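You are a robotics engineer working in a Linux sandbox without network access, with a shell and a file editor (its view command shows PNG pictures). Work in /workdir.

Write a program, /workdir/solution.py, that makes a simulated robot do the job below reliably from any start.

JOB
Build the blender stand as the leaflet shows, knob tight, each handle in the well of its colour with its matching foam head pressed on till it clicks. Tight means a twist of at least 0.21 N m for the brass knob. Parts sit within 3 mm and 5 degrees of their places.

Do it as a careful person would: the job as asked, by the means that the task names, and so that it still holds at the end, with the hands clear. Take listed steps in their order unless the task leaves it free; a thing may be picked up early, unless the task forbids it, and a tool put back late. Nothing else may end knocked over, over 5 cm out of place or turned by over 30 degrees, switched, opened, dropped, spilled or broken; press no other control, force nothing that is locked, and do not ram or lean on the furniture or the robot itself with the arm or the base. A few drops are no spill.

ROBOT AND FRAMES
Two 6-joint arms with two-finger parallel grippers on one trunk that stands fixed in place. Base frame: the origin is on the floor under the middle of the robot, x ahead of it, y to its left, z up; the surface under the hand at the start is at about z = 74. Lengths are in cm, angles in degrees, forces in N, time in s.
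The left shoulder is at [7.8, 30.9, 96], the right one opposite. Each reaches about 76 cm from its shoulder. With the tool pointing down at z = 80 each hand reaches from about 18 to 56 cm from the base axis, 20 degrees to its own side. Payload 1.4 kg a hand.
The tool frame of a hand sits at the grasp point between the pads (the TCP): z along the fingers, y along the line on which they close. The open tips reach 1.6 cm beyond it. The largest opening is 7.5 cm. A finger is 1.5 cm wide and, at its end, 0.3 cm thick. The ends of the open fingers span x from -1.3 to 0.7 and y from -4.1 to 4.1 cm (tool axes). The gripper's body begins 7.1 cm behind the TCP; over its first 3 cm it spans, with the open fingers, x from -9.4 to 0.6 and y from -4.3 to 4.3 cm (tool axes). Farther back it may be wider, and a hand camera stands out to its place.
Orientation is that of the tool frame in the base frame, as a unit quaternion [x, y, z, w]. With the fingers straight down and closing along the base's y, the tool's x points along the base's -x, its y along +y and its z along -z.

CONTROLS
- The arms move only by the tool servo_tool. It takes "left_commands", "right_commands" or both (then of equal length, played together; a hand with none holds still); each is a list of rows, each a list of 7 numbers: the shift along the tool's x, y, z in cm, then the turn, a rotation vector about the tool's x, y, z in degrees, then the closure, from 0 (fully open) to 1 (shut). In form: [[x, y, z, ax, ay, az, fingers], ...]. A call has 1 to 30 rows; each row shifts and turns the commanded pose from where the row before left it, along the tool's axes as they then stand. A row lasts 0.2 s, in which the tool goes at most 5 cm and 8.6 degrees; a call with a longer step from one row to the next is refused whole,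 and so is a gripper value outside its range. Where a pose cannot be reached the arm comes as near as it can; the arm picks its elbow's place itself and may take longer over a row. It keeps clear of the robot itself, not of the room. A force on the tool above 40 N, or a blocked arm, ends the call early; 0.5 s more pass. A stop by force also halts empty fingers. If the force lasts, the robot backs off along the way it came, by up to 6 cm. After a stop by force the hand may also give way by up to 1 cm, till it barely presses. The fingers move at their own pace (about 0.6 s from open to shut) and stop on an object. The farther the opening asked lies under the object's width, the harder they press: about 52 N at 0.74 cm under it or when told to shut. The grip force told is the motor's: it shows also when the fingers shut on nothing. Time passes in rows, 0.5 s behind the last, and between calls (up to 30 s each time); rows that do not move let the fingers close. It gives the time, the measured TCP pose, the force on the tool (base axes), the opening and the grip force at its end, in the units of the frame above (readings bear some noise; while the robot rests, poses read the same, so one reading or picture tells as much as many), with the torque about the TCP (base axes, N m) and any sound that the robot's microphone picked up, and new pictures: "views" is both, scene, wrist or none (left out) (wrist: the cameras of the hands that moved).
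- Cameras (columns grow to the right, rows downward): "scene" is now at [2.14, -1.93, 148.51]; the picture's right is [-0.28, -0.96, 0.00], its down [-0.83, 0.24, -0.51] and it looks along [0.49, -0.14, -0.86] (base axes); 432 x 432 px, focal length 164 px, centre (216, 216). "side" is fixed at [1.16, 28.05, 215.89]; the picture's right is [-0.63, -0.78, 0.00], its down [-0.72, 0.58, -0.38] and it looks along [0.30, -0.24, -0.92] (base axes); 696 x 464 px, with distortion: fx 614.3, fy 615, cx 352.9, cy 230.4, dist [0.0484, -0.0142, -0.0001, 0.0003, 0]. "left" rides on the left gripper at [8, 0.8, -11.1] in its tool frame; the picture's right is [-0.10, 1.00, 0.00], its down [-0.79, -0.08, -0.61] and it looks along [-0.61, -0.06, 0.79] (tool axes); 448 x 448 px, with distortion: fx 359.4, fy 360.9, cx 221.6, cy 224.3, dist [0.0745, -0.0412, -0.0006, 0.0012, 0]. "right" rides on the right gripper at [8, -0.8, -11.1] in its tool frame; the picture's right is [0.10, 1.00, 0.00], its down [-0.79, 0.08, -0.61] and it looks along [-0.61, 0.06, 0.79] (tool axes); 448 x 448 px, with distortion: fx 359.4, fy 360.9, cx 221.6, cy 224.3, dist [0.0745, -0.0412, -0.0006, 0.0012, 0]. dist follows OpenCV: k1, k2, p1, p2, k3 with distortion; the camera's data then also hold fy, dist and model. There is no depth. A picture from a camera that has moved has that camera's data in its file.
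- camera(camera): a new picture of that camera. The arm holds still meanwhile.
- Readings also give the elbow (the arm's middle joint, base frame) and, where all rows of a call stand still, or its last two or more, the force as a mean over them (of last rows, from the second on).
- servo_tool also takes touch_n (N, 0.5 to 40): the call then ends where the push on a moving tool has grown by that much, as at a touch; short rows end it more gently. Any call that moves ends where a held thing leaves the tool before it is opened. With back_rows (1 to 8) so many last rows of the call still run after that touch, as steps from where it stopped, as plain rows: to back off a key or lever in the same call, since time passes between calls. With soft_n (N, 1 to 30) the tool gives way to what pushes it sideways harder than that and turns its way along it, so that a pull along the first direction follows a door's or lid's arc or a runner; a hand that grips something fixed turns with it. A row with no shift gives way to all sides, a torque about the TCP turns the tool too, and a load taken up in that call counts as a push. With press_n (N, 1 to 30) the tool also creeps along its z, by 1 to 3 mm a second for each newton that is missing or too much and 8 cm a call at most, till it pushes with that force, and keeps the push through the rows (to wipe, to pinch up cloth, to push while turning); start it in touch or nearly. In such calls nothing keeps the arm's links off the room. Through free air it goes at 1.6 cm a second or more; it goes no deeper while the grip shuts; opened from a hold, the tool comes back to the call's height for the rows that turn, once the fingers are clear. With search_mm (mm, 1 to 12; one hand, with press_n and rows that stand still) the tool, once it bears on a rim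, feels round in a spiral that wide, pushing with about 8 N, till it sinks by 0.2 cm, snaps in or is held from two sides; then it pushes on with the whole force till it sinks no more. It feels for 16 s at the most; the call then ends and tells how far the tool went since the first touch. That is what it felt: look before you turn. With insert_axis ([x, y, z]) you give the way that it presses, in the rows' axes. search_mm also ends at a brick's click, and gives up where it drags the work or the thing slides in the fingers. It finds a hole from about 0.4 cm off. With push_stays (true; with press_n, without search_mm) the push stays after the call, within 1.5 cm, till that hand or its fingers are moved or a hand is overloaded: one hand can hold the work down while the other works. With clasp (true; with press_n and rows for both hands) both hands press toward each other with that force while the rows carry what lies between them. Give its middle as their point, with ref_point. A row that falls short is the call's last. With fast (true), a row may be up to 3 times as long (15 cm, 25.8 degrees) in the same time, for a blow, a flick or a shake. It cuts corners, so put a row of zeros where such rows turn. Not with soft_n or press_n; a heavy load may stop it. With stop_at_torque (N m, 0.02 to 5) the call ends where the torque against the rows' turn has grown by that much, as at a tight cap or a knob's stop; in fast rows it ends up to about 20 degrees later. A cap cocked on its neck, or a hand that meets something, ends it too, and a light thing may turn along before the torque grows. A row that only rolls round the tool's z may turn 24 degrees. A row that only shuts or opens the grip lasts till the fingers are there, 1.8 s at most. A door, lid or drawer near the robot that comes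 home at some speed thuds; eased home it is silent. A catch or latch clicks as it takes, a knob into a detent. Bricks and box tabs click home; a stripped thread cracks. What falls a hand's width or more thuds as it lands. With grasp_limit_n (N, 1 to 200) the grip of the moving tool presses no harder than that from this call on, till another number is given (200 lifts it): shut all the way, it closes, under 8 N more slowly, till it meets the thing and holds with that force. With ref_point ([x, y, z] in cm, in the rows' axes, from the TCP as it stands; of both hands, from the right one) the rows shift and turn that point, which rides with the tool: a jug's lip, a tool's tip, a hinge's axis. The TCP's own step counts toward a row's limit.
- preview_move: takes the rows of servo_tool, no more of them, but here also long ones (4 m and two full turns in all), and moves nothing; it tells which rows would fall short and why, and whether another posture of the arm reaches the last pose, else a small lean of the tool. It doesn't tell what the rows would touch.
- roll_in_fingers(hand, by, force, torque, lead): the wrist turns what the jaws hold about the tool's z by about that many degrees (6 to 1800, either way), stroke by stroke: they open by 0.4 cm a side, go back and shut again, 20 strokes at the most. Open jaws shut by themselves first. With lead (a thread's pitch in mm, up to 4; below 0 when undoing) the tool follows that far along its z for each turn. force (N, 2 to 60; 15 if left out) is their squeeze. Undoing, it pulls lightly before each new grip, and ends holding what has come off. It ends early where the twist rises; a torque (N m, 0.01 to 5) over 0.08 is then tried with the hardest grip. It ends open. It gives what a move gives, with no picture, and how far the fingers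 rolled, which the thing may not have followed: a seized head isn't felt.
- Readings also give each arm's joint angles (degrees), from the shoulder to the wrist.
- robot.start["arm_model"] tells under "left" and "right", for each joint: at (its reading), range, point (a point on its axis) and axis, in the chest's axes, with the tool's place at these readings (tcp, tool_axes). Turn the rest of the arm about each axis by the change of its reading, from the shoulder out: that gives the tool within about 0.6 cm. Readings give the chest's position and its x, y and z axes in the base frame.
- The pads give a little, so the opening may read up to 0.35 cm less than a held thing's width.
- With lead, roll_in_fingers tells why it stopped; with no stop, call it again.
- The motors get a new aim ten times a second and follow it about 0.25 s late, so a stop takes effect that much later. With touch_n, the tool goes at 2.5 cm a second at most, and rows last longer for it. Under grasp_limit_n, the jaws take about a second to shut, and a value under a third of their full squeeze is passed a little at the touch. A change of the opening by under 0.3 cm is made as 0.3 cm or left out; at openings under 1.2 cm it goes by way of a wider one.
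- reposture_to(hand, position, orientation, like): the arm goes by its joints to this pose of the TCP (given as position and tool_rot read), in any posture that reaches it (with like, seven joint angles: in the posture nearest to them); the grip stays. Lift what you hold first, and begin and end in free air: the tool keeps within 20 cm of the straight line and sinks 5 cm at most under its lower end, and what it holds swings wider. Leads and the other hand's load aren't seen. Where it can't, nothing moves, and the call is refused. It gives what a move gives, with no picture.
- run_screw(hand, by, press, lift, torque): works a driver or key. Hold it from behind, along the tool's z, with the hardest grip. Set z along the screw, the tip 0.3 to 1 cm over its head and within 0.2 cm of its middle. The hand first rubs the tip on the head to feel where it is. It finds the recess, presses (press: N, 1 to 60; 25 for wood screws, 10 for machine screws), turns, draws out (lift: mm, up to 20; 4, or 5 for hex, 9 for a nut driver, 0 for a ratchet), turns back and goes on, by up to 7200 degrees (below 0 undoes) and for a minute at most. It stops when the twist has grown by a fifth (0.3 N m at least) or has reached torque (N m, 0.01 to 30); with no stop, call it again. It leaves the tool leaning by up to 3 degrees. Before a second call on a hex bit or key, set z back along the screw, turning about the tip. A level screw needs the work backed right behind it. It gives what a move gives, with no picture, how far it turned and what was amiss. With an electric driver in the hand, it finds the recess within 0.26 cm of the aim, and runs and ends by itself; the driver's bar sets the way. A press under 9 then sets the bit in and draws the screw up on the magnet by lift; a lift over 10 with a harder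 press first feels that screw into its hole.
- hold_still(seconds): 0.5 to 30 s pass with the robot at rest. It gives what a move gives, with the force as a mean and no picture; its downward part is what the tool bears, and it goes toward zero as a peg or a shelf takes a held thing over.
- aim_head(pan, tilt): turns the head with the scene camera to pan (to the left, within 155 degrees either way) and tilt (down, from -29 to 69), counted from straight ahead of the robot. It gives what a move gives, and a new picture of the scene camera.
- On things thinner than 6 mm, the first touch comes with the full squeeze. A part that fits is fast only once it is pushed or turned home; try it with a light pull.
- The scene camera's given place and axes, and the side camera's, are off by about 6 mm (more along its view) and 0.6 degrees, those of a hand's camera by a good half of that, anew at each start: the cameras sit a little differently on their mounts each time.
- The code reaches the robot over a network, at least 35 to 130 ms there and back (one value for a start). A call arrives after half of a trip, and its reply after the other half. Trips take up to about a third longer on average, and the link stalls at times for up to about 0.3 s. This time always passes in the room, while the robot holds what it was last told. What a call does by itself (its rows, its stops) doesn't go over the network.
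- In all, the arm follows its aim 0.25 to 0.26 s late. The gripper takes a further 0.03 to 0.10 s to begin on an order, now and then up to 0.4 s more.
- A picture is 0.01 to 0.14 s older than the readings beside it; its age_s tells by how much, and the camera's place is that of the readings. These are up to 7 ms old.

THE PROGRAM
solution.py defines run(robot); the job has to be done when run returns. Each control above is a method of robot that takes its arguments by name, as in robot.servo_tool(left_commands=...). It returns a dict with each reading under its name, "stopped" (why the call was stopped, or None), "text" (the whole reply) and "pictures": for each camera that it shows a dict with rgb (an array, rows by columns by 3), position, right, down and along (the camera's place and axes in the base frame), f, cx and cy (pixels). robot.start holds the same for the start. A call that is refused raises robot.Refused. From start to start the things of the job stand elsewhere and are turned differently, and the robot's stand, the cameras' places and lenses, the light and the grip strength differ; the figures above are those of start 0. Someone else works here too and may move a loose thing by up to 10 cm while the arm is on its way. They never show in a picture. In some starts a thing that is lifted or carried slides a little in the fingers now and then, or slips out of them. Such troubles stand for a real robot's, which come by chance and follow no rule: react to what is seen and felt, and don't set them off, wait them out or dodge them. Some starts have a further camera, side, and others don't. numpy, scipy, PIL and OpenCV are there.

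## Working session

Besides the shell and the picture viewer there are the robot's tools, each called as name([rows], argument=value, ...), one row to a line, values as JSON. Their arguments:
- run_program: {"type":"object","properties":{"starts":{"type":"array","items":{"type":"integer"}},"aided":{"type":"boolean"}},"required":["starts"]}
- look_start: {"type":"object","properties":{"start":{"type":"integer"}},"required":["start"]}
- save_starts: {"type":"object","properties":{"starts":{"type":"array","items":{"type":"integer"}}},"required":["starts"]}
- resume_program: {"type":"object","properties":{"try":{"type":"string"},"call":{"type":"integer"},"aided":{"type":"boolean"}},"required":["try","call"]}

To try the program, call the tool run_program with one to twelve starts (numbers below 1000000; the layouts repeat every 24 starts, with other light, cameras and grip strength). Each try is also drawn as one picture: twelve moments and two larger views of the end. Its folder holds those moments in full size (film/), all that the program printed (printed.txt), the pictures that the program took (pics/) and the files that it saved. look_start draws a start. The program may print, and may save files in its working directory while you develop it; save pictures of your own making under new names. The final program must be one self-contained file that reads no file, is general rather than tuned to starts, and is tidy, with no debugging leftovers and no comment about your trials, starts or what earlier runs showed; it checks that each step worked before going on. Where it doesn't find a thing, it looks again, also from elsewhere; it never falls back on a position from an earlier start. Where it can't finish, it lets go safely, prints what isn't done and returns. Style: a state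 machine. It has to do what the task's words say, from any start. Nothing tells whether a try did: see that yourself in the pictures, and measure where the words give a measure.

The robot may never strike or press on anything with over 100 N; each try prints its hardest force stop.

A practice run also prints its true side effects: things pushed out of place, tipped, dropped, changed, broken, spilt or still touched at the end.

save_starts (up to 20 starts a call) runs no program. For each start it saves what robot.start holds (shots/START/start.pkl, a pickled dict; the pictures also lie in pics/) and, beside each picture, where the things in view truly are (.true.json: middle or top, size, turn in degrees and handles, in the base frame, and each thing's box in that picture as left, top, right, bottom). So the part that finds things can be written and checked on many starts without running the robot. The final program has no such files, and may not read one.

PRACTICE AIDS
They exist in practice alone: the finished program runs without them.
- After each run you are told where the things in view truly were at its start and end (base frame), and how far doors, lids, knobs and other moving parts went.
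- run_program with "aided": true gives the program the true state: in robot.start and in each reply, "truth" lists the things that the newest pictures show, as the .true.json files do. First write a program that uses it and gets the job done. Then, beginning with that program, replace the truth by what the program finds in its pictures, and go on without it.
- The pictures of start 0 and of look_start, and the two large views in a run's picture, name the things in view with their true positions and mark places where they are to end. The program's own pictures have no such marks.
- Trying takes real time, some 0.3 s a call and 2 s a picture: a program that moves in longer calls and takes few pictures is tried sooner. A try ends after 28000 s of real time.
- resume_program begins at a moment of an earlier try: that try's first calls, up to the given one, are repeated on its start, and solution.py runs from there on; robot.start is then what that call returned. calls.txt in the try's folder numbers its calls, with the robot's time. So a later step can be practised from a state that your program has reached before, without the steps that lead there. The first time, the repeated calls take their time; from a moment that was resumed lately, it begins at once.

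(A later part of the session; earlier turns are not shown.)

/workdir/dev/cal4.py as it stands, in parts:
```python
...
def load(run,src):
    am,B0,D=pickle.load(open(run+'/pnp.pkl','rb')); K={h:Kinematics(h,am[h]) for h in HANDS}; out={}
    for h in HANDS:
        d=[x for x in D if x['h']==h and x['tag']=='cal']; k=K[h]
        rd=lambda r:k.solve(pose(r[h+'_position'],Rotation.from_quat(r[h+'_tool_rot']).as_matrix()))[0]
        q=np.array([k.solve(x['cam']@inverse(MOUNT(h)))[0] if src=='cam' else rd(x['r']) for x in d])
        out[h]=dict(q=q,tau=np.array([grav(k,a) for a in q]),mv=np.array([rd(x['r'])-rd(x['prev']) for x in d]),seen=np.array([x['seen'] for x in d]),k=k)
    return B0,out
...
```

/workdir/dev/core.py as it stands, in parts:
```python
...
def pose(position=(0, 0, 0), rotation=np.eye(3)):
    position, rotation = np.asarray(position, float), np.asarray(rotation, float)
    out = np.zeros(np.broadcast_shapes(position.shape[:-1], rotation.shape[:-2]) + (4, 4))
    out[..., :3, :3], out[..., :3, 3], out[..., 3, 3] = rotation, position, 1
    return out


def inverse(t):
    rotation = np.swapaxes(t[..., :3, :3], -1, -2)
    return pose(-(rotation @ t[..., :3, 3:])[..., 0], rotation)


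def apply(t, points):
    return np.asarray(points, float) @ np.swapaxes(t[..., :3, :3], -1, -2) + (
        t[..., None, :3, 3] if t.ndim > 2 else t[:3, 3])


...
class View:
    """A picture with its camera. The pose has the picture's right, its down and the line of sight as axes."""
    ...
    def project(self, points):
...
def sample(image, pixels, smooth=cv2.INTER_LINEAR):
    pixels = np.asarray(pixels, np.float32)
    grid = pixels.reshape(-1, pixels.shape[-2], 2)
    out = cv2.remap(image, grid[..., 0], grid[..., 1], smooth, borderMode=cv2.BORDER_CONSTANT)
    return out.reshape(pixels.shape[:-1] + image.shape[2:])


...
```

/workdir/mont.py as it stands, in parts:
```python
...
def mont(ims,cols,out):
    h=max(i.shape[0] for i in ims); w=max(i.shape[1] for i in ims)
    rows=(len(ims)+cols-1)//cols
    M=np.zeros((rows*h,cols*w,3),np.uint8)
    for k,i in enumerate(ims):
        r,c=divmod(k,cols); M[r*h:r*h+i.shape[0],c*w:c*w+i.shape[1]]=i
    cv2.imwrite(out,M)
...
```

```bash
cd /workdir; ls; cat src/a_geom.py
```

```text
dev
mont.py
pics
runs
shots
solution.py
src
start0
up.py
v
"""Builds the blender stand: spacer, disc, sleeve and knob on the post, then the handles, then their foam heads.

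Lengths are in cm and angles in degrees. Poses are 4 x 4 matrices in the robot's base frame.
"""
import math
from collections import namedtuple

import cv2
import numpy as np
from scipy.optimize import least_squares
from scipy.spatial import ConvexHull
from scipy.spatial.transform import Rotation

# ---------------------------------------------------------------------------------------------- geometry

X, Y, Z = np.eye(3)


def unit(v):
    v = np.asarray(v, float)
    return v / np.maximum(np.linalg.norm(v, axis=-1, keepdims=True), 1e-12)


def turn(vector):
    """Rotation matrices for rotation vectors in degrees."""
    v = np.radians(np.asarray(vector, float))
    angle = np.linalg.norm(v, axis=-1)[..., None, None]
    x, y, z = np.moveaxis(unit(v), -1, 0)
    k = np.stack([0 * x, -z, y, z, 0 * x, -x, -y, x, 0 * x], -1).reshape(v.shape[:-1] + (3, 3))
    return np.eye(3) + np.sin(angle) * k + (1 - np.cos(angle)) * (k @ k)


def about(axis, angle):
    return turn(np.asarray(angle, float)[..., None] * axis)


def turn_of(matrix):
    return np.degrees(Rotation.from_matrix(matrix).as_rotvec())


def angle_between(a, b):
    return math.degrees(math.atan2(np.linalg.norm(np.cross(a, b)), np.dot(a, b)))


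def swing(a, b):
    """The smallest rotation that takes direction a to direction b."""
    axis = np.cross(a, b)
    if np.linalg.norm(axis) < 1e-9:
        axis = np.cross(a, X if abs(unit(a)[0]) < 0.9 else Y)
    return about(unit(axis), angle_between(a, b))


def pose(position=(0, 0, 0), rotation=np.eye(3)):
    position, rotation = np.asarray(position, float), np.asarray(rotation, float)
    out = np.zeros(np.broadcast_shapes(position.shape[:-1], rotation.shape[:-2]) + (4, 4))
    out[..., :3, :3], out[..., :3, 3], out[..., 3, 3] = rotation, position, 1
    return out


def inverse(t):
    rotation = np.swapaxes(t[..., :3, :3], -1, -2)
    return pose(-(rotation @ t[..., :3, 3:])[..., 0], rotation)


def apply(t, points):
    return np.asarray(points, float) @ np.swapaxes(t[..., :3, :3], -1, -2) + (
        t[..., None, :3, 3] if t.ndim > 2 else t[:3, 3])


def shifted(t, shift):
    out = np.array(t)
    out[..., :3, 3] += shift
    return out


def nudged(t, step):
    """The pose after a shift and a turn along its own axes."""
    return t @ pose(step[:3], turn(step[3:6]))


def step_to(a, b):
    d = inverse(a) @ b
    return np.r_[d[:3, 3], turn_of(d[:3, :3])]


def blend(a, b, share):
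    return nudged(a, step_to(a, b) * share)


def heading(v):
    return math.degrees(math.atan2(v[1], v[0]))


def wrap(angle, period=360.0):
    return (angle + period / 2) % period - period / 2


def nearest_rotation(matrix):
    u, _, v = np.linalg.svd(matrix)
    return u @ v


DOWN = np.diag([-1.0, 1.0, -1.0])


def attitude(yaw, tilt):
    """Tool orientation: facing toward yaw, the fingers tilted forward from straight down."""
    return about(Z, yaw) @ about(Y, -np.asarray(tilt, float)) @ DOWN


# ---------------------------------------------------------------------------------------------- kinematics

HANDS = ("left", "right")
SIDE = {"left": 1.0, "right": -1.0}
SHOULDER_OFFSET, UPPER_ARM, FOREARM, WRIST_DROP = 2.0, 26.4, np.array([24.5, 6.0]), 7.4
WRIST_IN_TOOL = np.array([-4.4, 0.0, -16.63])


class Kinematics:
    """One arm. Its six angles are counted alike for both arms: yaw, three pitches, side bend and roll."""

    def __init__(self, hand, model):
        self.root = np.array([6.0, 30.0 * SIDE[hand], 96.0])
        self.sign = np.array([-SIDE[hand], 1, 1, 1, -SIDE[hand], -SIDE[hand]])
        self.limits = np.sort([self.from_reading(end) for end in np.transpose(model["range"])], axis=0)

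    def from_reading(self, angles):
        return (np.array(angles, float)[[0, 1, 3, 4, 5, 6]] - [0, 0, 0, 0, 90, 0]) * self.sign

    def chain(self, q):
        """The tool's pose, and a point and the axis of each joint."""
        q = np.asarray(q, float)
        r1 = about(Z, q[..., 0])
        r2 = r1 @ about(Y, q[..., 1])
        r3 = r2 @ about(Y, q[..., 2] - 90)
        r4 = r3 @ about(Y, q[..., 3] - 90)
        r5 = r4 @ about(X, -q[..., 4])
        r6 = r5 @ about(Z, -q[..., 5]) @ DOWN
        shoulder = self.root + r1 @ (SHOULDER_OFFSET * X)
        elbow = shoulder + r2 @ (UPPER_ARM * Z)
        bend = elbow + r3 @ (FOREARM[0] * X + FOREARM[1] * Z)
        wrist = bend - r4 @ (WRIST_DROP * Z)
        points = np.stack([self.root + 0 * shoulder, shoulder, elbow, bend, wrist, wrist], -2)
        axes = np.stack([r1 @ Z, r1 @ Y, r1 @ Y, r1 @ Y, -r4 @ X, -r5 @ Z], -2)
        return pose(wrist - r6 @ WRIST_IN_TOOL, r6), points, axes

    def forward(self, q):
        return self.chain(q)[0]

    def solve(self, tool):
        """Joint angles for tool poses, and how many degrees they keep from the joints' ends."""
        wrist = tool[..., :3, 3] + tool[..., :3, :3] @ WRIST_IN_TOOL - self.root
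        yaw = np.degrees(np.arctan2(wrist[..., 1], wrist[..., 0]))
        m = about(Z, -yaw) @ tool[..., :3, :3] @ DOWN
        pitch = np.arctan2(m[..., 0, 2], m[..., 2, 2])
        side = np.degrees(np.arcsin(np.clip(m[..., 1, 2], -1, 1)))
        roll = -np.degrees(np.arctan2(m[..., 1, 0], m[..., 1, 1]))
        out = np.hypot(wrist[..., 0], wrist[..., 1]) + WRIST_DROP * np.sin(pitch) - SHOULDER_OFFSET
        up = wrist[..., 2] + WRIST_DROP * np.cos(pitch)
        forearm = np.linalg.norm(FOREARM)
        cosine = (out ** 2 + up ** 2 - UPPER_ARM ** 2 - forearm ** 2) / (2 * UPPER_ARM * forearm)
        fold = np.arccos(np.clip(cosine, -1, 1))
        lift = np.degrees(np.arctan2(out, up) - np.arctan2(forearm * np.sin(fold), UPPER_ARM + forearm * np.cos(fold)))
        elbow = np.degrees(fold + math.atan2(FOREARM[1], FOREARM[0]))
        q = np.stack([yaw, lift, elbow, np.degrees(pitch) + 180 - lift - elbow, side, roll], -1)
        margin = np.minimum(q - self.limits[0], self.limits[1] - q).min(-1)
        margin = np.minimum(margin, np.where(abs(cosine) < 1, np.degrees(fold) - 15, -30 * abs(cosine)))
        return q, margin
```

```bash
cd /workdir; cat src/b_view.py src/c_fit.py
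```

```text
# ---------------------------------------------------------------------------------------------- pictures

COLOURS = ("teal", "blue", "purple", "pink", "red", "orange", "yellow", "green")  # the wells, counter-clockwise
HUE = {"teal": 181, "blue": 224, "purple": 268, "pink": 331, "red": 359, "orange": 24, "yellow": 49, "green": 123}


def ramp(value, low, high):
    return np.clip((value - low) / (high - low), 0, 1)


class View:
    """A picture with its camera. The pose has the picture's right, its down and the line of sight as axes."""

    def __init__(self, picture, gain=(1, 1, 1)):
        self.rgb = np.asarray(picture["rgb"], np.float32) * np.float32(gain)
        self.size = np.array(self.rgb.shape[1::-1])
        axes = np.array([picture["right"], picture["down"], picture["along"]], float).T
        self.pose = pose(picture["position"], nearest_rotation(axes))
        self.focal = np.array([picture["f"], picture.get("fy", picture["f"])], float)
        self.centre = np.array([picture["cx"], picture["cy"]], float)
        self.dist = np.array(picture.get("dist", np.zeros(5)), float)
        hsv = cv2.cvtColor(cv2.GaussianBlur(self.rgb, (0, 0), 0.7), cv2.COLOR_RGB2HSV)
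        self.hue, self.saturation, self.value = np.moveaxis(hsv, -1, 0)
        self.masks = {}

    @property
    def eye(self):
        return self.pose[:3, 3]

    def project(self, points):
        p = (np.asarray(points, float) - self.eye) @ self.pose[:3, :3]
        x, y = np.moveaxis(np.clip(p[..., :2] / np.maximum(p[..., 2:], 0.1), -1.6, 1.6), -1, 0)
        k1, k2, p1, p2, k3 = self.dist
        r = np.minimum(x * x + y * y, 1.5)
        radial = 1 + r * (k1 + r * (k2 + r * k3))
        bent = np.stack([x * radial + 2 * p1 * x * y + p2 * (r + 2 * x * x),
                         y * radial + p1 * (r + 2 * y * y) + 2 * p2 * x * y], -1)
        return bent * self.focal + self.centre

    def rays(self, pixels):
        flat = ((np.asarray(pixels, float) - self.centre) / self.focal).reshape(-1, 1, 2)
        straight = cv2.undistortPoints(flat, np.eye(3), self.dist).reshape(-1, 2)
        return unit(np.c_[straight, np.ones(len(straight))] @ self.pose[:3, :3].T)

    def on_level(self, pixels, height):
        rays = self.rays(pixels)
        return self.eye + rays * ((height - self.eye[2]) / np.minimum(rays[:, 2], -1e-3))[:, None]

    def shows(self, pixels, border=3):
        return ((pixels >= border) & (pixels <= self.size - 1 - border)).all(-1)

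    def mask(self, kind):
        """How much each pixel looks like a material, from 0 to 1."""
        if kind not in self.masks:
            self.masks[kind] = self.likeness(kind).astype(np.float32)
        return self.masks[kind]

    def likeness(self, kind):
        hue, saturation, value = self.hue, self.saturation, self.value
        if kind == "bright":
            return self.rgb.mean(2) / 255
        width = {"red": 14, "orange": 11, "yellow": 12, "pink": 17}.get(kind, 24)
        least = 0.2 if kind == "pink" else 0.35
        return (ramp(abs(wrap(hue - HUE[kind])), width + 3, width - 3) * ramp(saturation, least - 0.08, least + 0.08)
                * ramp(saturation * value, 10, 22))


def sample(image, pixels, smooth=cv2.INTER_LINEAR):
    pixels = np.asarray(pixels, np.float32)
    grid = pixels.reshape(-1, pixels.shape[-2], 2)
    out = cv2.remap(image, grid[..., 0], grid[..., 1], smooth, borderMode=cv2.BORDER_CONSTANT)
    return out.reshape(pixels.shape[:-1] + image.shape[2:])


def level_grid(low, high, height, step):
    x, y = np.meshgrid(np.arange(low[0], high[0], step), np.arange(low[1], high[1], step), indexing="ij")
    return np.stack([x, y, 0 * x + height], -1)


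TABLE_TOP, MAT_TOP, PLATE_TOP = 74.0, 74.8, 76.35


def spot_plate(view, low, high):
    """Rough pose of the base plate within a rectangle, from the ring of its colours, and how well they match."""
    step, reach = 0.4, 20
    grid = level_grid(np.subtract(low, reach * step), np.add(high, reach * step), PLATE_TOP, step)
    pixels = view.project(grid)
    fields = [cv2.GaussianBlur(sample(view.mask(colour), pixels), (0, 0), 1.5) for colour in COLOURS]
    rows, columns = np.array(grid.shape[:2]) - 2 * reach
    best = (0.0, None)
    for yaw in np.arange(0, 360, 4.0):
        score = 0
        for k, field in enumerate(fields):
            i, j = np.rint(about(Z, yaw + 45 * k)[:2, 0] * 7.8 / step).astype(int) + reach
            score = score + field[i:i + rows, j:j + columns]
        i, j = np.unravel_index(score.argmax(), score.shape)
        if score[i, j] > best[0]:
            best = (float(score[i, j]), pose(grid[i + reach, j + reach], about(Z, yaw)))
    return best[1], best[0]


# ---------------------------------------------------------------------------------------------- shapes and fitting

Curve = namedtuple("Curve", "points outward facing kind contrast")
Fit = namedtuple("Fit", "pose share count spread")


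class Piece:
    """A convex solid of one material."""

    def __init__(self, corners, kind=None):
        self.corners, self.kind = np.asarray(corners, float), kind
        self.planes = np.unique(ConvexHull(self.corners).equations.round(4), axis=0)
        self.middle = self.corners.mean(0)
        self.radius = np.linalg.norm(self.corners - self.middle, axis=1).max()

    def distance(self, points):
        """About how far points lie outside it; never more than they do."""
        return (points @ self.planes[:, :3].T + self.planes[:, 3]).max(-1)

    def crossed(self, eye, points, grow=0.0):
        """Whether the lines from the eye to the points pass through it."""
        out = np.zeros(len(points), bool)
        near = np.linalg.norm(np.cross(unit(points - eye), self.middle - eye), axis=1) < self.radius + 2 * abs(grow)
        if near.any():
            start = self.planes[:, :3] @ eye + self.planes[:, 3] - grow
            slope = (points[near] - eye) @ self.planes[:, :3].T
            share = -start / np.where(abs(slope) < 1e-9, 1e-9, slope)
            out[near] = np.where(slope < 0, share, 0).max(1) < np.minimum(np.where(slope >= 0, share, 1).min(1), 1)
        return out


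def ring(radius, height, count=32, centre=(0, 0)):
    angles = np.arange(count) * 2 * np.pi / count
    return np.c_[centre[0] + radius * np.cos(angles), centre[1] + radius * np.sin(angles), np.full(count, height)]


def lathed(profile, kind=None, count=32):
    return Piece(np.vstack([ring(radius, height, count) for radius, height in profile]), kind)


def block(low, high, kind=None):
    return Piece([[x, y, z] for x in (low[0], high[0]) for y in (low[1], high[1]) for z in (low[2], high[2])], kind)


def circle(radius, height, kind, count, centre=(0, 0), hole=False, contrast=0.9, facing=1):
    outward = ring(-1.0 if hole else 1.0, 0.0, count)
    return Curve(ring(radius, height, count, centre), outward, facing * Z, kind, contrast)


class Shape:
    """A thing in its own frame, z up from its foot: convex pieces, and edges that lie on its flat faces."""

    def __init__(self, pieces=(), curves=()):
        self.pieces, self.curves = list(pieces), list(curves)

    def hides(self, place, eye, points, grow):
        back = inverse(place)
        eye, points = apply(back, eye), apply(back, points)
        return np.any([piece.crossed(eye, points, grow) for piece in self.pieces] + [np.zeros(len(points), bool)], 0)

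    def outlines(self, view, place):
        """For each piece its outline in a picture: the corners on it and their pixels."""
        for piece in self.pieces:
            pixels = view.project(apply(place, piece.corners))
            order = cv2.convexHull(pixels.astype(np.float32), returnPoints=False)[:, 0]
            yield piece, piece.corners[order], pixels[order]

    def marks(self, view, place, hiders=(), gap=4.0):
        """Points on the edges that a picture should show: place, outward direction, material and contrast."""
        eye = apply(inverse(place), view.eye)
        groups = []
        for piece, corners, pixels in self.outlines(view, place):
            sides = np.roll(pixels, -1, 0) - pixels
            ends = np.cumsum(np.linalg.norm(sides, axis=1))
            if piece.kind is None or ends[-1] < 4 * gap:
                continue
            spots = np.linspace(0, ends[-1], min(int(ends[-1] / gap), 120), endpoint=False) + 0.01
            i = np.searchsorted(ends, spots)
            share = 1 - (ends[i] - spots) / np.linalg.norm(sides[i], axis=1)
            along = (np.roll(corners, -1, 0) - corners)[i]
            points = corners[i] + along * share[:, None]
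            outward = unit(np.cross(along, points - eye))
            outward *= np.sign(((points - piece.middle) * outward).sum(1))[:, None]
            beyond = eye + (points + 0.06 * outward - eye) * 2
            keep = np.ones(len(points), bool)
            for other in self.pieces:
                if other is not piece:
                    keep &= ~other.crossed(eye, beyond if other.kind == piece.kind else points, -0.01)
            groups.append((points[keep], outward[keep], piece.kind, 0.9))
        for curve in self.curves:
            sight = unit(eye - curve.points)
            keep = (sight @ curve.facing > 0.15) & ~self.hides(pose(), eye, curve.points + 0.03 * curve.facing, 0)
            outward = unit(np.cross(np.cross(curve.facing, curve.outward), sight))
            outward *= np.sign((outward * curve.outward).sum(1))[:, None]
            groups.append((curve.points[keep], outward[keep], curve.kind, curve.contrast))
        for points, outward, kind, contrast in groups:
            world = apply(place, points)
            keep = view.shows(view.project(world))
            for shape, where in hiders:
                keep[keep] = ~shape.hides(where, view.eye, world[keep], 0.12)
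            if keep.any():
                yield points[keep], outward[keep], kind, contrast


def find_edges(view, pixels, normals, kind, contrast, span):
    """Along each normal, the offset of the likeliest edge of a material, and whether there is one."""
    steps = np.arange(-span - 2.5, span + 2.6, 0.5)
    line = pixels[:, None] + normals[:, None] * steps[:, None]
    colour = sample(view.rgb, line, cv2.INTER_CUBIC)
    likeness = sample(view.mask(kind), line)
    change = np.linalg.norm(colour[:, 4:] + colour[:, 3:-1] - colour[:, 1:-3] - colour[:, :-4], axis=2) / 2
    before, strength, after = change[:, 1:-3], change[:, 2:-2], change[:, 3:-1]
    inside, outside, offsets = likeness[:, :-8], likeness[:, 8:], steps[4:-4]
    match = ramp(inside - outside, 0, 0.1) if kind == "bright" else inside * (1 - contrast * outside)
    score = (np.sqrt(np.minimum(strength, 60)) * match * (strength >= before) * (strength >= after)
             * np.exp(-0.5 * (offsets / span) ** 2))
    at = np.arange(len(pixels)), score.argmax(1)
    bend = np.minimum(before[at] - 2 * strength[at] + after[at], -1e-6)
    offset = offsets[at[1]] + np.clip(0.25 * (before[at] - after[at]) / bend, -0.3, 0.3)
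    return offset, (score[at] > 0) & (match[at] > 0.25) & (strength[at] > 7)


def fit(sights, shape, start, pivot, sigma, spans=(7, 4, 2.5, 2)):
    """Moves a shape from its start pose till its edges lie on those in the pictures.

    Each sight is a view with the things that may hide the shape in it. The shape shifts and turns along the
    pivot's axes, and sigma says how far it is expected to. The result tells what share of its edges was found,
    and the covariance of the step.
    """
    sigma, step, local = np.asarray(sigma, float), np.zeros(6), inverse(pivot) @ start
    info, expected, error = np.diag(sigma ** -2), 0, np.zeros(0)
    for span in spans:
        place, found, expected = nudged(pivot, step) @ local, [], 0
        for view, hiders in sights:
            for points, outward, kind, contrast in shape.marks(view, place, hiders):
                pixels = view.project(apply(place, points))
                normals = unit(view.project(apply(place, points + 0.01 * outward)) - pixels)
                offset, ok = find_edges(view, pixels, normals, kind, contrast, span)
                expected += len(points)
                found.append((view, points[ok], normals[ok], (pixels + normals * offset[:, None])[ok]))
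        merged = [(view, *(np.vstack([f[k] for f in found if f[0] is view]) for k in (1, 2, 3)))
                  for view, _ in sights if any(f[0] is view for f in found)]
        if sum(len(f[1]) for f in merged) < 6:
            return Fit(start, 0.0, 0, np.diag(sigma ** 2))

        def misses(x):
            moved = nudged(pivot, x) @ local
            return np.concatenate([((v.project(apply(moved, p)) - t) * n).sum(1) for v, p, n, t in merged])

        for scale in (0.6, 0.4, 0.25, 0.2):
            error = misses(step)
            slope = np.array([(misses(step + 1e-3 * e) - error) / 1e-3 for e in np.eye(6)]).T
            weight = 1.5 / (1 + (error / (scale * span + 0.1)) ** 2)
            info = slope.T @ (slope * weight[:, None]) + np.diag(sigma ** -2)
            step = step - np.linalg.solve(info, slope.T @ (weight * error) + step / sigma ** 2)
        error = misses(step)
    count = int((abs(error) < 1.1).sum())
    return Fit(nudged(pivot, step) @ local, count / max(expected, 1), count, np.linalg.inv(info))


# ---------------------------------------------------------------------------------------------- the parts

WELL_RING = 6.2


def well(colour):
    return about(Z, 45 * COLOURS.index(colour)) @ X * WELL_RING


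def petal(colour):
    """The edge of a well's coloured field, where it is clear of the plate's rim."""
    edge = math.degrees(math.asin(0.3 / 1.74))
    inner, outer = np.linspace(90 + edge, 270 - edge, 8), np.array([-90 - edge, -78, -56, 56, 78, 90 + edge])
    outward = about(Z, np.r_[inner, outer, 90 + edge, -90 - edge]) @ X
    points = (np.r_[[WELL_RING] * 8, [7.94] * 6, 7.07, 7.07][:, None] * X
              + np.r_[[1.2] * 8, [1.5] * 6, 1.35, 1.35][:, None] * outward)
    spin = about(Z, heading(well(colour)))
    return Curve(points @ spin.T, outward @ spin.T, Z, colour, 0.9)


PLATE = Shape([lathed([(9.5, -1.55), (9.5, 0)])],
              [petal(c) for c in COLOURS] + [circle(0.75, 0, c, 10, well(c), hole=True) for c in COLOURS]
              + [circle(9.5, 0, "bright", 80)])
POST = Shape([block((-0.5, -0.5, 0), (0.5, 0.5, 9.85)), lathed([(0.25, 9.85), (0.25, 10.95)], count=12)])


def petals_seen(view, plate):
    """The camera's pose mended so that the coloured fields near the plate's rough pose fall on the plate."""
    spots, pixels = [], []
    for colour in COLOURS:
        spot = apply(plate, unit(well(colour)) * 7.65)
        guess = view.project(spot)
        size = np.linalg.norm(view.project(spot + view.pose[:3, 0]) - guess)
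        _, _, stats, middles = cv2.connectedComponentsWithStats((view.mask(colour) > 0.5).astype(np.uint8))
        misses = np.linalg.norm(middles[1:] - guess, axis=1) + 1e3 * (stats[1:, 4] < size ** 2)
        if len(misses) and misses.min() < 2 * size:
            spots.append(unit(well(colour)) * 7.65)
            pixels.append(middles[1 + misses.argmin()])
    if len(spots) < 4:
        return plate

    def misses(step):
        return np.r_[(view.project(apply(nudged(plate, step), spots)) - pixels).ravel() / 2, step / [2, 2, 2, 4, 4, 6]]

    return nudged(plate, least_squares(misses, np.zeros(6), loss="cauchy").x)
```

```bash
cd /workdir; cat dev/e4.py dev/e5.py dev/cal3.py dev/cal4.py
```

```text
import pickle
np.set_printoptions(precision=2, suppress=True, linewidth=160)
def MOUNT(h):
    s=-SIDE[h]
    return pose([8.04,-0.8*s,-11.12],nearest_rotation(np.array([[0.0975*s,0.9952,0],[-0.787,0.077*s,-0.6121],[-0.6092,0.0597*s,0.7908]]).T))
class Rig:
    def __init__(s,robot):
        s.r=robot; s.last=robot.start; s.log=[('start',dict(robot.start))]
        s.K={h:Kinematics(h,robot.start['arm_model'][h]) for h in HANDS}
        s.cmd={h:s.read(h) for h in HANDS}; s.g={h:0 for h in HANDS}
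    def read(s,h): return pose(s.last[h+'_position'],Rotation.from_quat(s.last[h+'_tool_rot']).as_matrix())
    def play(s,h,poses,tag,views=None,**kw):
        rows=[]
        for T in poses:
            rows.append([*map(float,step_to(s.cmd[h],T)),s.g[h]]); s.cmd[h]=T
        while rows:
            k=dict(kw); k[h+'_commands']=rows[:30]; rows=rows[30:]
            if views and not rows: k['views']=views
            rep=s.r.servo_tool(**k); rep['cmd']=s.cmd[h]; rep['hand']=h; s.last=rep; s.log.append((tag,dict(rep)))
        return rep
    def go(s,h,T,tag,views=None,wait=3):
        q0=s.K[h].solve(s.cmd[h])[0]; q1,m=s.K[h].solve(T); assert m>0,(tag,m)
        P=s.K[h].forward(q0+(q1-q0)*np.linspace(0,1,21)[:,None])
        d=np.array([step_to(a,b) for a,b in zip(P,P[1:])])
        n=max(1,math.ceil(20*max(np.linalg.norm(d[:,:3],axis=1).max()/3,np.linalg.norm(d[:,3:],axis=1).max()/7)))
        P=list(s.K[h].forward(q0+(q1-q0)*np.linspace(0,1,n+1)[1:,None]))
        rep=s.play(h,P+[P[-1]]*wait,tag,views)
        if rep['stopped']: print(tag,rep['stopped'])
        return rep
    def lag(s,h): return s.K[h].solve(s.cmd[h])[0]-s.K[h].solve(s.read(h))[0]
    def degauss(s,h,amp,seq,rows):
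        q=s.K[h].solve(s.cmd[h])[0]; P=[]
        for i,a in enumerate(seq): P+=[s.K[h].forward(q+np.array(amp)*a*(-1)**i)]*rows
        return s.play(h,P+[s.K[h].forward(q)]*2,'degauss')
    def save(s): pickle.dump(s.log,open('log.pkl','wb'))
def run(robot):
    b=Rig(robot); rng=np.random.default_rng(2)
    try:
        park={h:pose([24,SIDE[h]*45,103],attitude(SIDE[h]*30,10)) for h in HANDS}
        for h in HANDS: b.go(h,park[h],'park')
        r=robot.aim_head(pan=0,tilt=55); b.log.append(('scene',r)); 
        B,sc=spot_plate(View(r['pictures']['scene']),(25,-35),(75,35)); B=B[:3,3]; print(B,sc)
        for h in HANDS:
            y0=heading(B-b.K[h].root); n=0; M=MOUNT(h)
            while n<26:
                R=attitude(y0+rng.uniform(-55,55),rng.uniform(-5,62))@about(Z,rng.uniform(-40,40)*(n%3==0))
                d=R@unit([rng.uniform(-.5,-.15),rng.uniform(-.15,.15),1]); c=B-d*rng.uniform(20,36)
                T=pose(c-R@M[:3,3],R); p=T[:3,3]
                if p[2]<91 or c[2]<90 or p[0]<22 or p[0]>B[0]+3 or b.K[h].solve(T)[1]<6: continue
                b.go(h,T,'cal','wrist'); n+=1
                if n<7:
                    l0=b.lag(h); e0=step_to(b.cmd[h],b.read(h))
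                    b.degauss(h,[.35,.45,.5,1,.8,.8],[1.6,1.35,1.1,.9,.7,.5],1+n%2)
                    print(h,1+n%2,l0,e0[:3],'->',b.lag(h),step_to(b.cmd[h],b.read(h))[:3])
            b.go(h,park[h],'park')
        if B[0]>58:
            b.go('right',pose([36,-10,96],attitude(0,0)),'show')
            b.go('left',pose([37,14,103],attitude(-90,65)),'see_side','wrist')
            b.go('left',pose([31,8,101],attitude(-90,65)),'see_side','wrist')
            b.go('left',pose([40,7,102],attitude(-90,65)),'see_side','wrist')
            b.go('left',pose([37,14,103],attitude(-90,65)),'see_side')
            b.go('right',pose([34,-14,96],attitude(90,0)),'show')
            b.go('left',pose([34,12,103],attitude(-90,65)),'see_front','wrist')
            b.g['right']=.65
            b.go('right',pose([34,-14,96],attitude(90,0)),'show',wait=5)
            b.go('left',pose([34,12,103],attitude(-90,65)),'see_front','wrist')
            b.go('right',pose([36,-8,96],attitude(-75,0)),'show',wait=5)
            b.go('left',pose([34,16,103],attitude(-90,65)),'see_back','wrist')
            b.go('right',pose([38,-8,98],attitude(90,70)),'show',wait=5)
            b.go('left',pose([38,9,100],attitude(-90,65)),'see_tip','wrist')
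    finally:
        b.save()
import sys,pickle,time; sys.path.insert(0,'dev')
from core import *
np.set_printoptions(precision=2,suppress=True,linewidth=170)
for run in sys.argv[1:]:
    L=pickle.load(open(run+'/log.pkl','rb')); st=L[0][1]; out=[]; t0=time.time()
    B0=pickle.load(open('dev/plates.pkl','rb'))[int(run.split('start')[1])]
    for i,(t,r) in enumerate(L):
        if 'hand' not in r or not r.get('pictures') or not (t=='cal' or t.startswith('step')): continue
        h=r['hand']; v=View(r['pictures'][h])
        B,sc=spot_plate(v,B0[:2,3]-7,B0[:2,3]+7)
        if B is None: continue
        B=petals_seen(v,B); f=fit([(v,[(POST,B)])],PLATE,B,B,[2,2,2,5,5,5])
        print('%.2f/%d'%(f.share,f.count),end=' ')
        if f.share>.5 and f.count>90:
            out.append(dict(tag=t,h=h,r={k:x for k,x in r.items() if k!='pictures'},prev={k:x for k,x in L[i-1][1].items() if k!='pictures'},cam=v.pose,seen=inverse(f.pose)@v.pose,cov=f.spread))
    print(time.time()-t0)
    pickle.dump((st['arm_model'],B0,out),open(run+'/pnp.pkl','wb'))
import sys,pickle,time; sys.path.insert(0,'dev')
from core import *
exec(open('dev/e4.py').read())
np.set_printoptions(precision=2,suppress=True,linewidth=170)
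def grav(k,q):
    T,P,A=k.chain(q)
    cs=[(P[1]+P[2])/2,(P[2]+P[3])/2,P[3],P[4],apply(T,[-3.2,0,-10])]; ms=[1.5,1.0,.4,.4,.9]
    tau=np.zeros(6)
    for f,(c,m) in enumerate(zip(cs,ms),1):
        for j in range(f+1): tau[j]+=A[j]@np.cross((c-P[j])/100,[0,0,-9.81*m])
    return tau
def load(run,src):
    am,B0,D=pickle.load(open(run+'/pnp.pkl','rb')); K={h:Kinematics(h,am[h]) for h in HANDS}; out={}
    for h in HANDS:
        d=[x for x in D if x['h']==h and x['tag']=='cal']; k=K[h]
        rd=lambda r:k.solve(pose(r[h+'_position'],Rotation.from_quat(r[h+'_tool_rot']).as_matrix()))[0]
        q=np.array([k.solve(x['cam']@inverse(MOUNT(h)))[0] if src=='cam' else rd(x['r']) for x in d])
        out[h]=dict(q=q,tau=np.array([grav(k,a) for a in q]),mv=np.array([rd(x['r'])-rd(x['prev']) for x in d]),seen=np.array([x['seen'] for x in d]),k=k)
    return B0,out
def resid(x,D,mode):
    out=[]
    for i,h in enumerate(HANDS):
        d=D[h]; y=x[4:].reshape(2,-1,6)[i]; dq=y[0]+0*d['q']
        if 'g' in mode: dq=dq+y[2]*d['tau']
        if 'b' in mode: dq=dq+y[3]*np.tanh(d['mv']/.5)
        if 's' in mode: dq=dq+y[4]*np.tanh(d['tau']/.05)
        C=d['k'].forward(d['q']+dq)@nudged(MOUNT(h),y[1]); S=pose(x[:3],about(Z,x[3]))@d['seen']
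        e=inverse(C)@S; out.append(np.c_[e[:,:3,3],turn_of(e[:,:3,:3])])
    return out
if __name__=='__main__':
  for run in sys.argv[1:]:
    for src,mode in (('tcp',''),('cam',''),('cam','g'),('cam','gb'),('cam','gbs')):
        B0,D=load(run,src); x0=np.r_[B0[:3,3],0,np.zeros(60)]
        sig=np.r_[5,5,.3,10,np.tile(np.r_[[3]*6,[.25]*3,[.3]*3,[1]*18],2)]
        x=least_squares(lambda x:np.r_[(np.vstack(resid(x,D,mode))/[.05,.05,.05,.15,.15,.15]).ravel(),(x-x0)/sig],x0).x
        print(run[-7:],src,mode,*[r.std(0) for r in resid(x,D,mode)],x[:4])
    print(np.hstack(x[4:].reshape(2,5,6)))
```

```bash
cd /workdir; cat > dev/t.py <<'E'
import sys,pickle; sys.path.insert(0,'dev'); sys.path.insert(0,'.')
from core import *
from mont import mont
L=pickle.load(open('runs/006_start8/log.pkl','rb'))
ims=[r['pictures']['left']['rgb'] for t,r in L if t.startswith('see') and r.get('pictures')]
print([t for t,r in L if t.startswith('see') and r.get('pictures')])
mont(ims,4,'v/a.png')
E
python3 dev/t.py; cat mont.py up.py
```

```text
['see_side', 'see_side', 'see_side', 'see_front', 'see_front', 'see_back', 'see_tip']
import sys,cv2,numpy as np
def mont(ims,cols,out):
    h=max(i.shape[0] for i in ims); w=max(i.shape[1] for i in ims)
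    rows=(len(ims)+cols-1)//cols
    M=np.zeros((rows*h,cols*w,3),np.uint8)
    for k,i in enumerate(ims):
        r,c=divmod(k,cols); M[r*h:r*h+i.shape[0],c*w:c*w+i.shape[1]]=i
    cv2.imwrite(out,M)
if __name__=='__main__':
    out=sys.argv[1]; cols=int(sys.argv[2]); s=float(sys.argv[3])
    ims=[]
    for f in sys.argv[4:]:
        i=cv2.resize(cv2.imread(f),None,fx=s,fy=s,interpolation=cv2.INTER_CUBIC)
        cv2.putText(i,f.split('/')[-1][:-4],(3,14),0,0.5,(0,255,255),1); ims.append(i)
    mont(ims,cols,out)
import sys,cv2
# up.py in out scale [x0 y0 x1 y1]
im=cv2.imread(sys.argv[1]); s=float(sys.argv[3])
if len(sys.argv)>4:
    x0,y0,x1,y1=map(int,sys.argv[4:8]); im=im[y0:y1,x0:x1]
cv2.imwrite(sys.argv[2],cv2.resize(im,None,fx=s,fy=s,interpolation=cv2.INTER_CUBIC))
```

View /workdir/v/a.png

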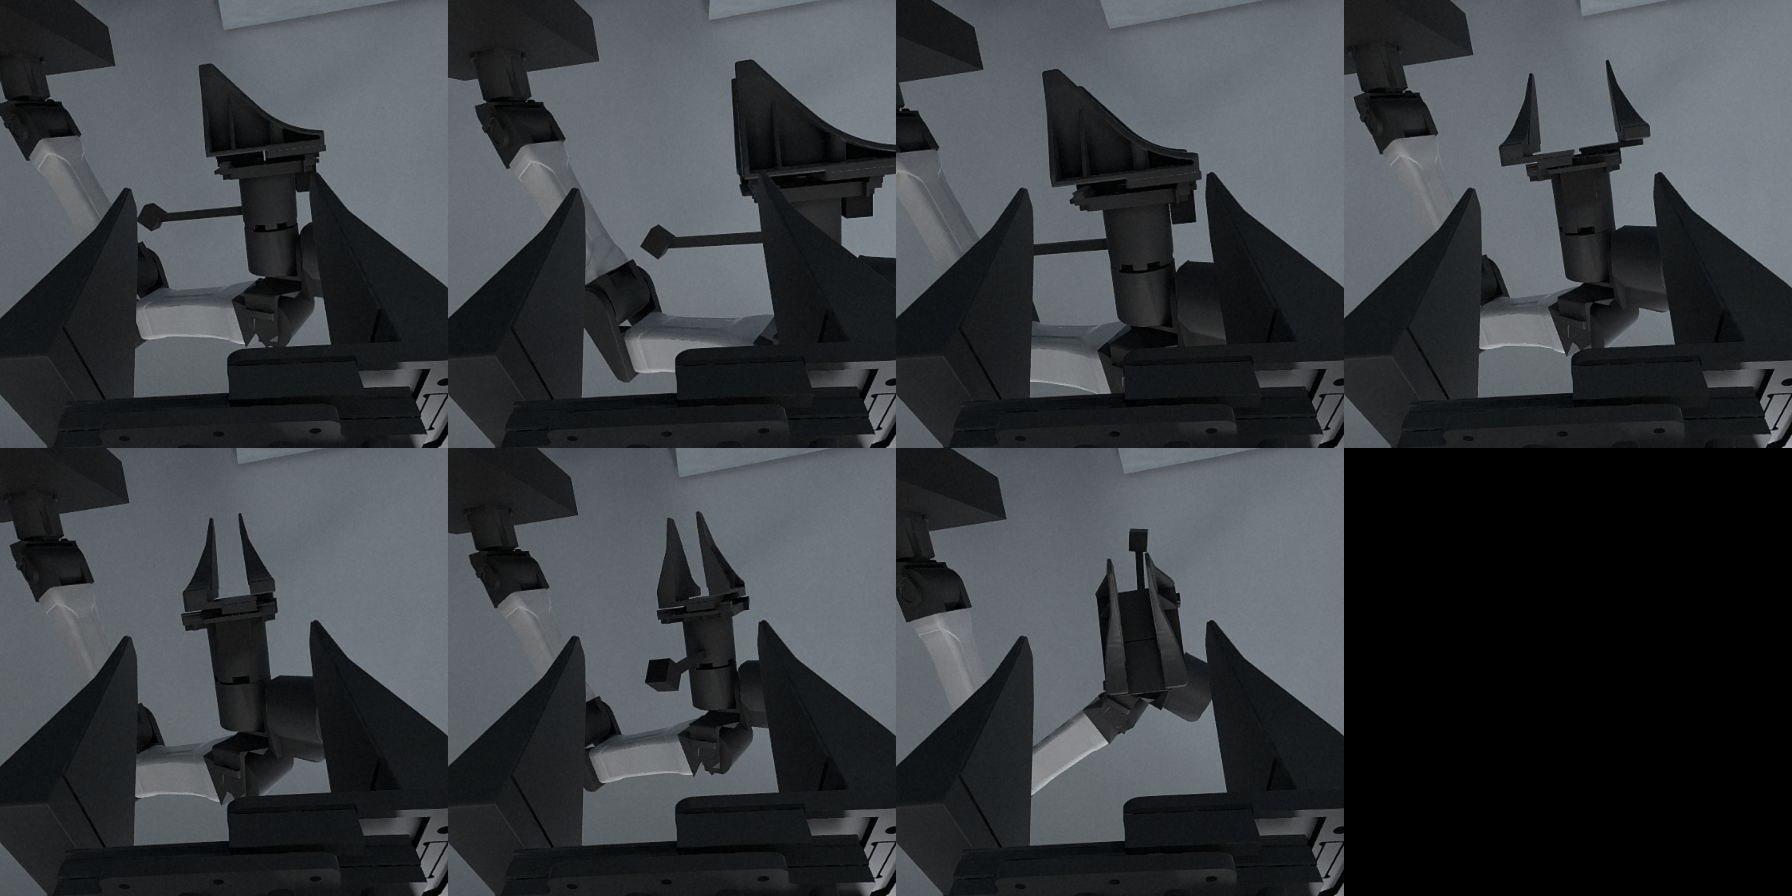

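View /workdir/start0/pics/000_side.png

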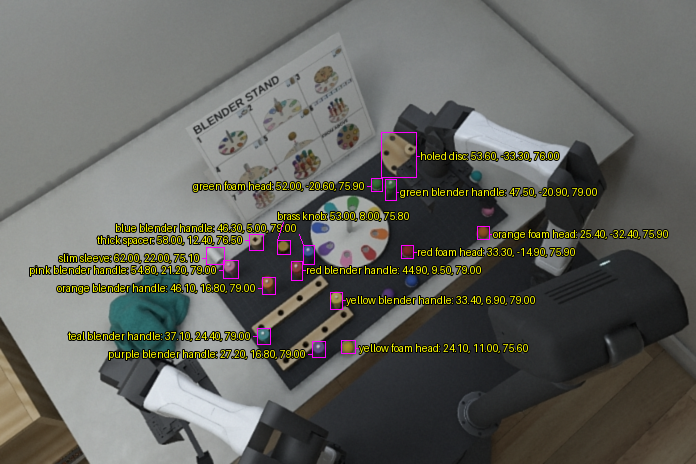

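```bash
cd /workdir; cat > dev/t.py <<'E'
import sys,pickle; sys.path.insert(0,'dev'); sys.path.insert(0,'.')
from core import *
from mont import mont
L=pickle.load(open('runs/006_start8/log.pkl','rb'))
S=[r for t,r in L if t.startswith('see') and r.get('pictures')]
def rd(r,h): return pose(r[h+'_position'],Rotation.from_quat(r[h+'_tool_rot']).as_matrix())
def rect(r,fn,ur,vr,s=28):
    v=View(r['pictures']['left']); T=rd(r,'right')
    u,w=np.meshgrid(np.arange(ur[0],ur[1],1/s),np.arange(vr[0],vr[1],1/s))
    im=sample(v.rgb,v.project(apply(T,fn(u,w))),cv2.INTER_CUBIC)
    im=np.clip((np.clip(im,0,255)/255)**.55*300,0,255).astype(np.uint8)[...,::-1].copy()
    for a in range(ur[0],ur[1],2):
        x=int((a-ur[0])*s); cv2.line(im,(x,0),(x,im.shape[0]),(0,160,160),1); cv2.putText(im,str(a),(x+2,12),0,.4,(0,0,255))
    for a in range(vr[0],vr[1],2):
        y=int((a-vr[0])*s); cv2.line(im,(0,y),(im.shape[1],y),(0,160,160),1); cv2.putText(im,str(a),(2,y-2),0,.4,(0,0,255))
    return im
ims=[rect(S[0],lambda u,w:np.stack([u,0*u+3.9,w],-1),(-16,12),(-26,4)),
rect(S[0],lambda u,w:np.stack([u,0*u,w],-1),(-16,12),(-26,4)),
rect(S[3],lambda u,w:np.stack([0*u,u,w],-1),(-14,14),(-26,4)),
rect(S[4],lambda u,w:np.stack([0*u-4.4,u,w],-1),(-14,14),(-26,4))]
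mont(ims[:2],2,'v/a.png');mont(ims[2:],2,'v/b.png')
for r in S: print(apply(inverse(rd(r,'right')),View(r['pictures']['left']).eye))
E
python3 dev/t.py
```

```text
[-1.90956947 37.45236769 -4.2953229 ]
[ 3.911815   31.04624884 -2.23386125]
[-5.16111933 30.129833   -3.2691605 ]
[-39.27802077  -0.35555017  -4.57082795]
[-39.29407904  -0.46479517  -4.3093988 ]
[36.52966597  8.81055098 -4.17509226]
[-10.55536704  -0.31955965  28.40763644]
```

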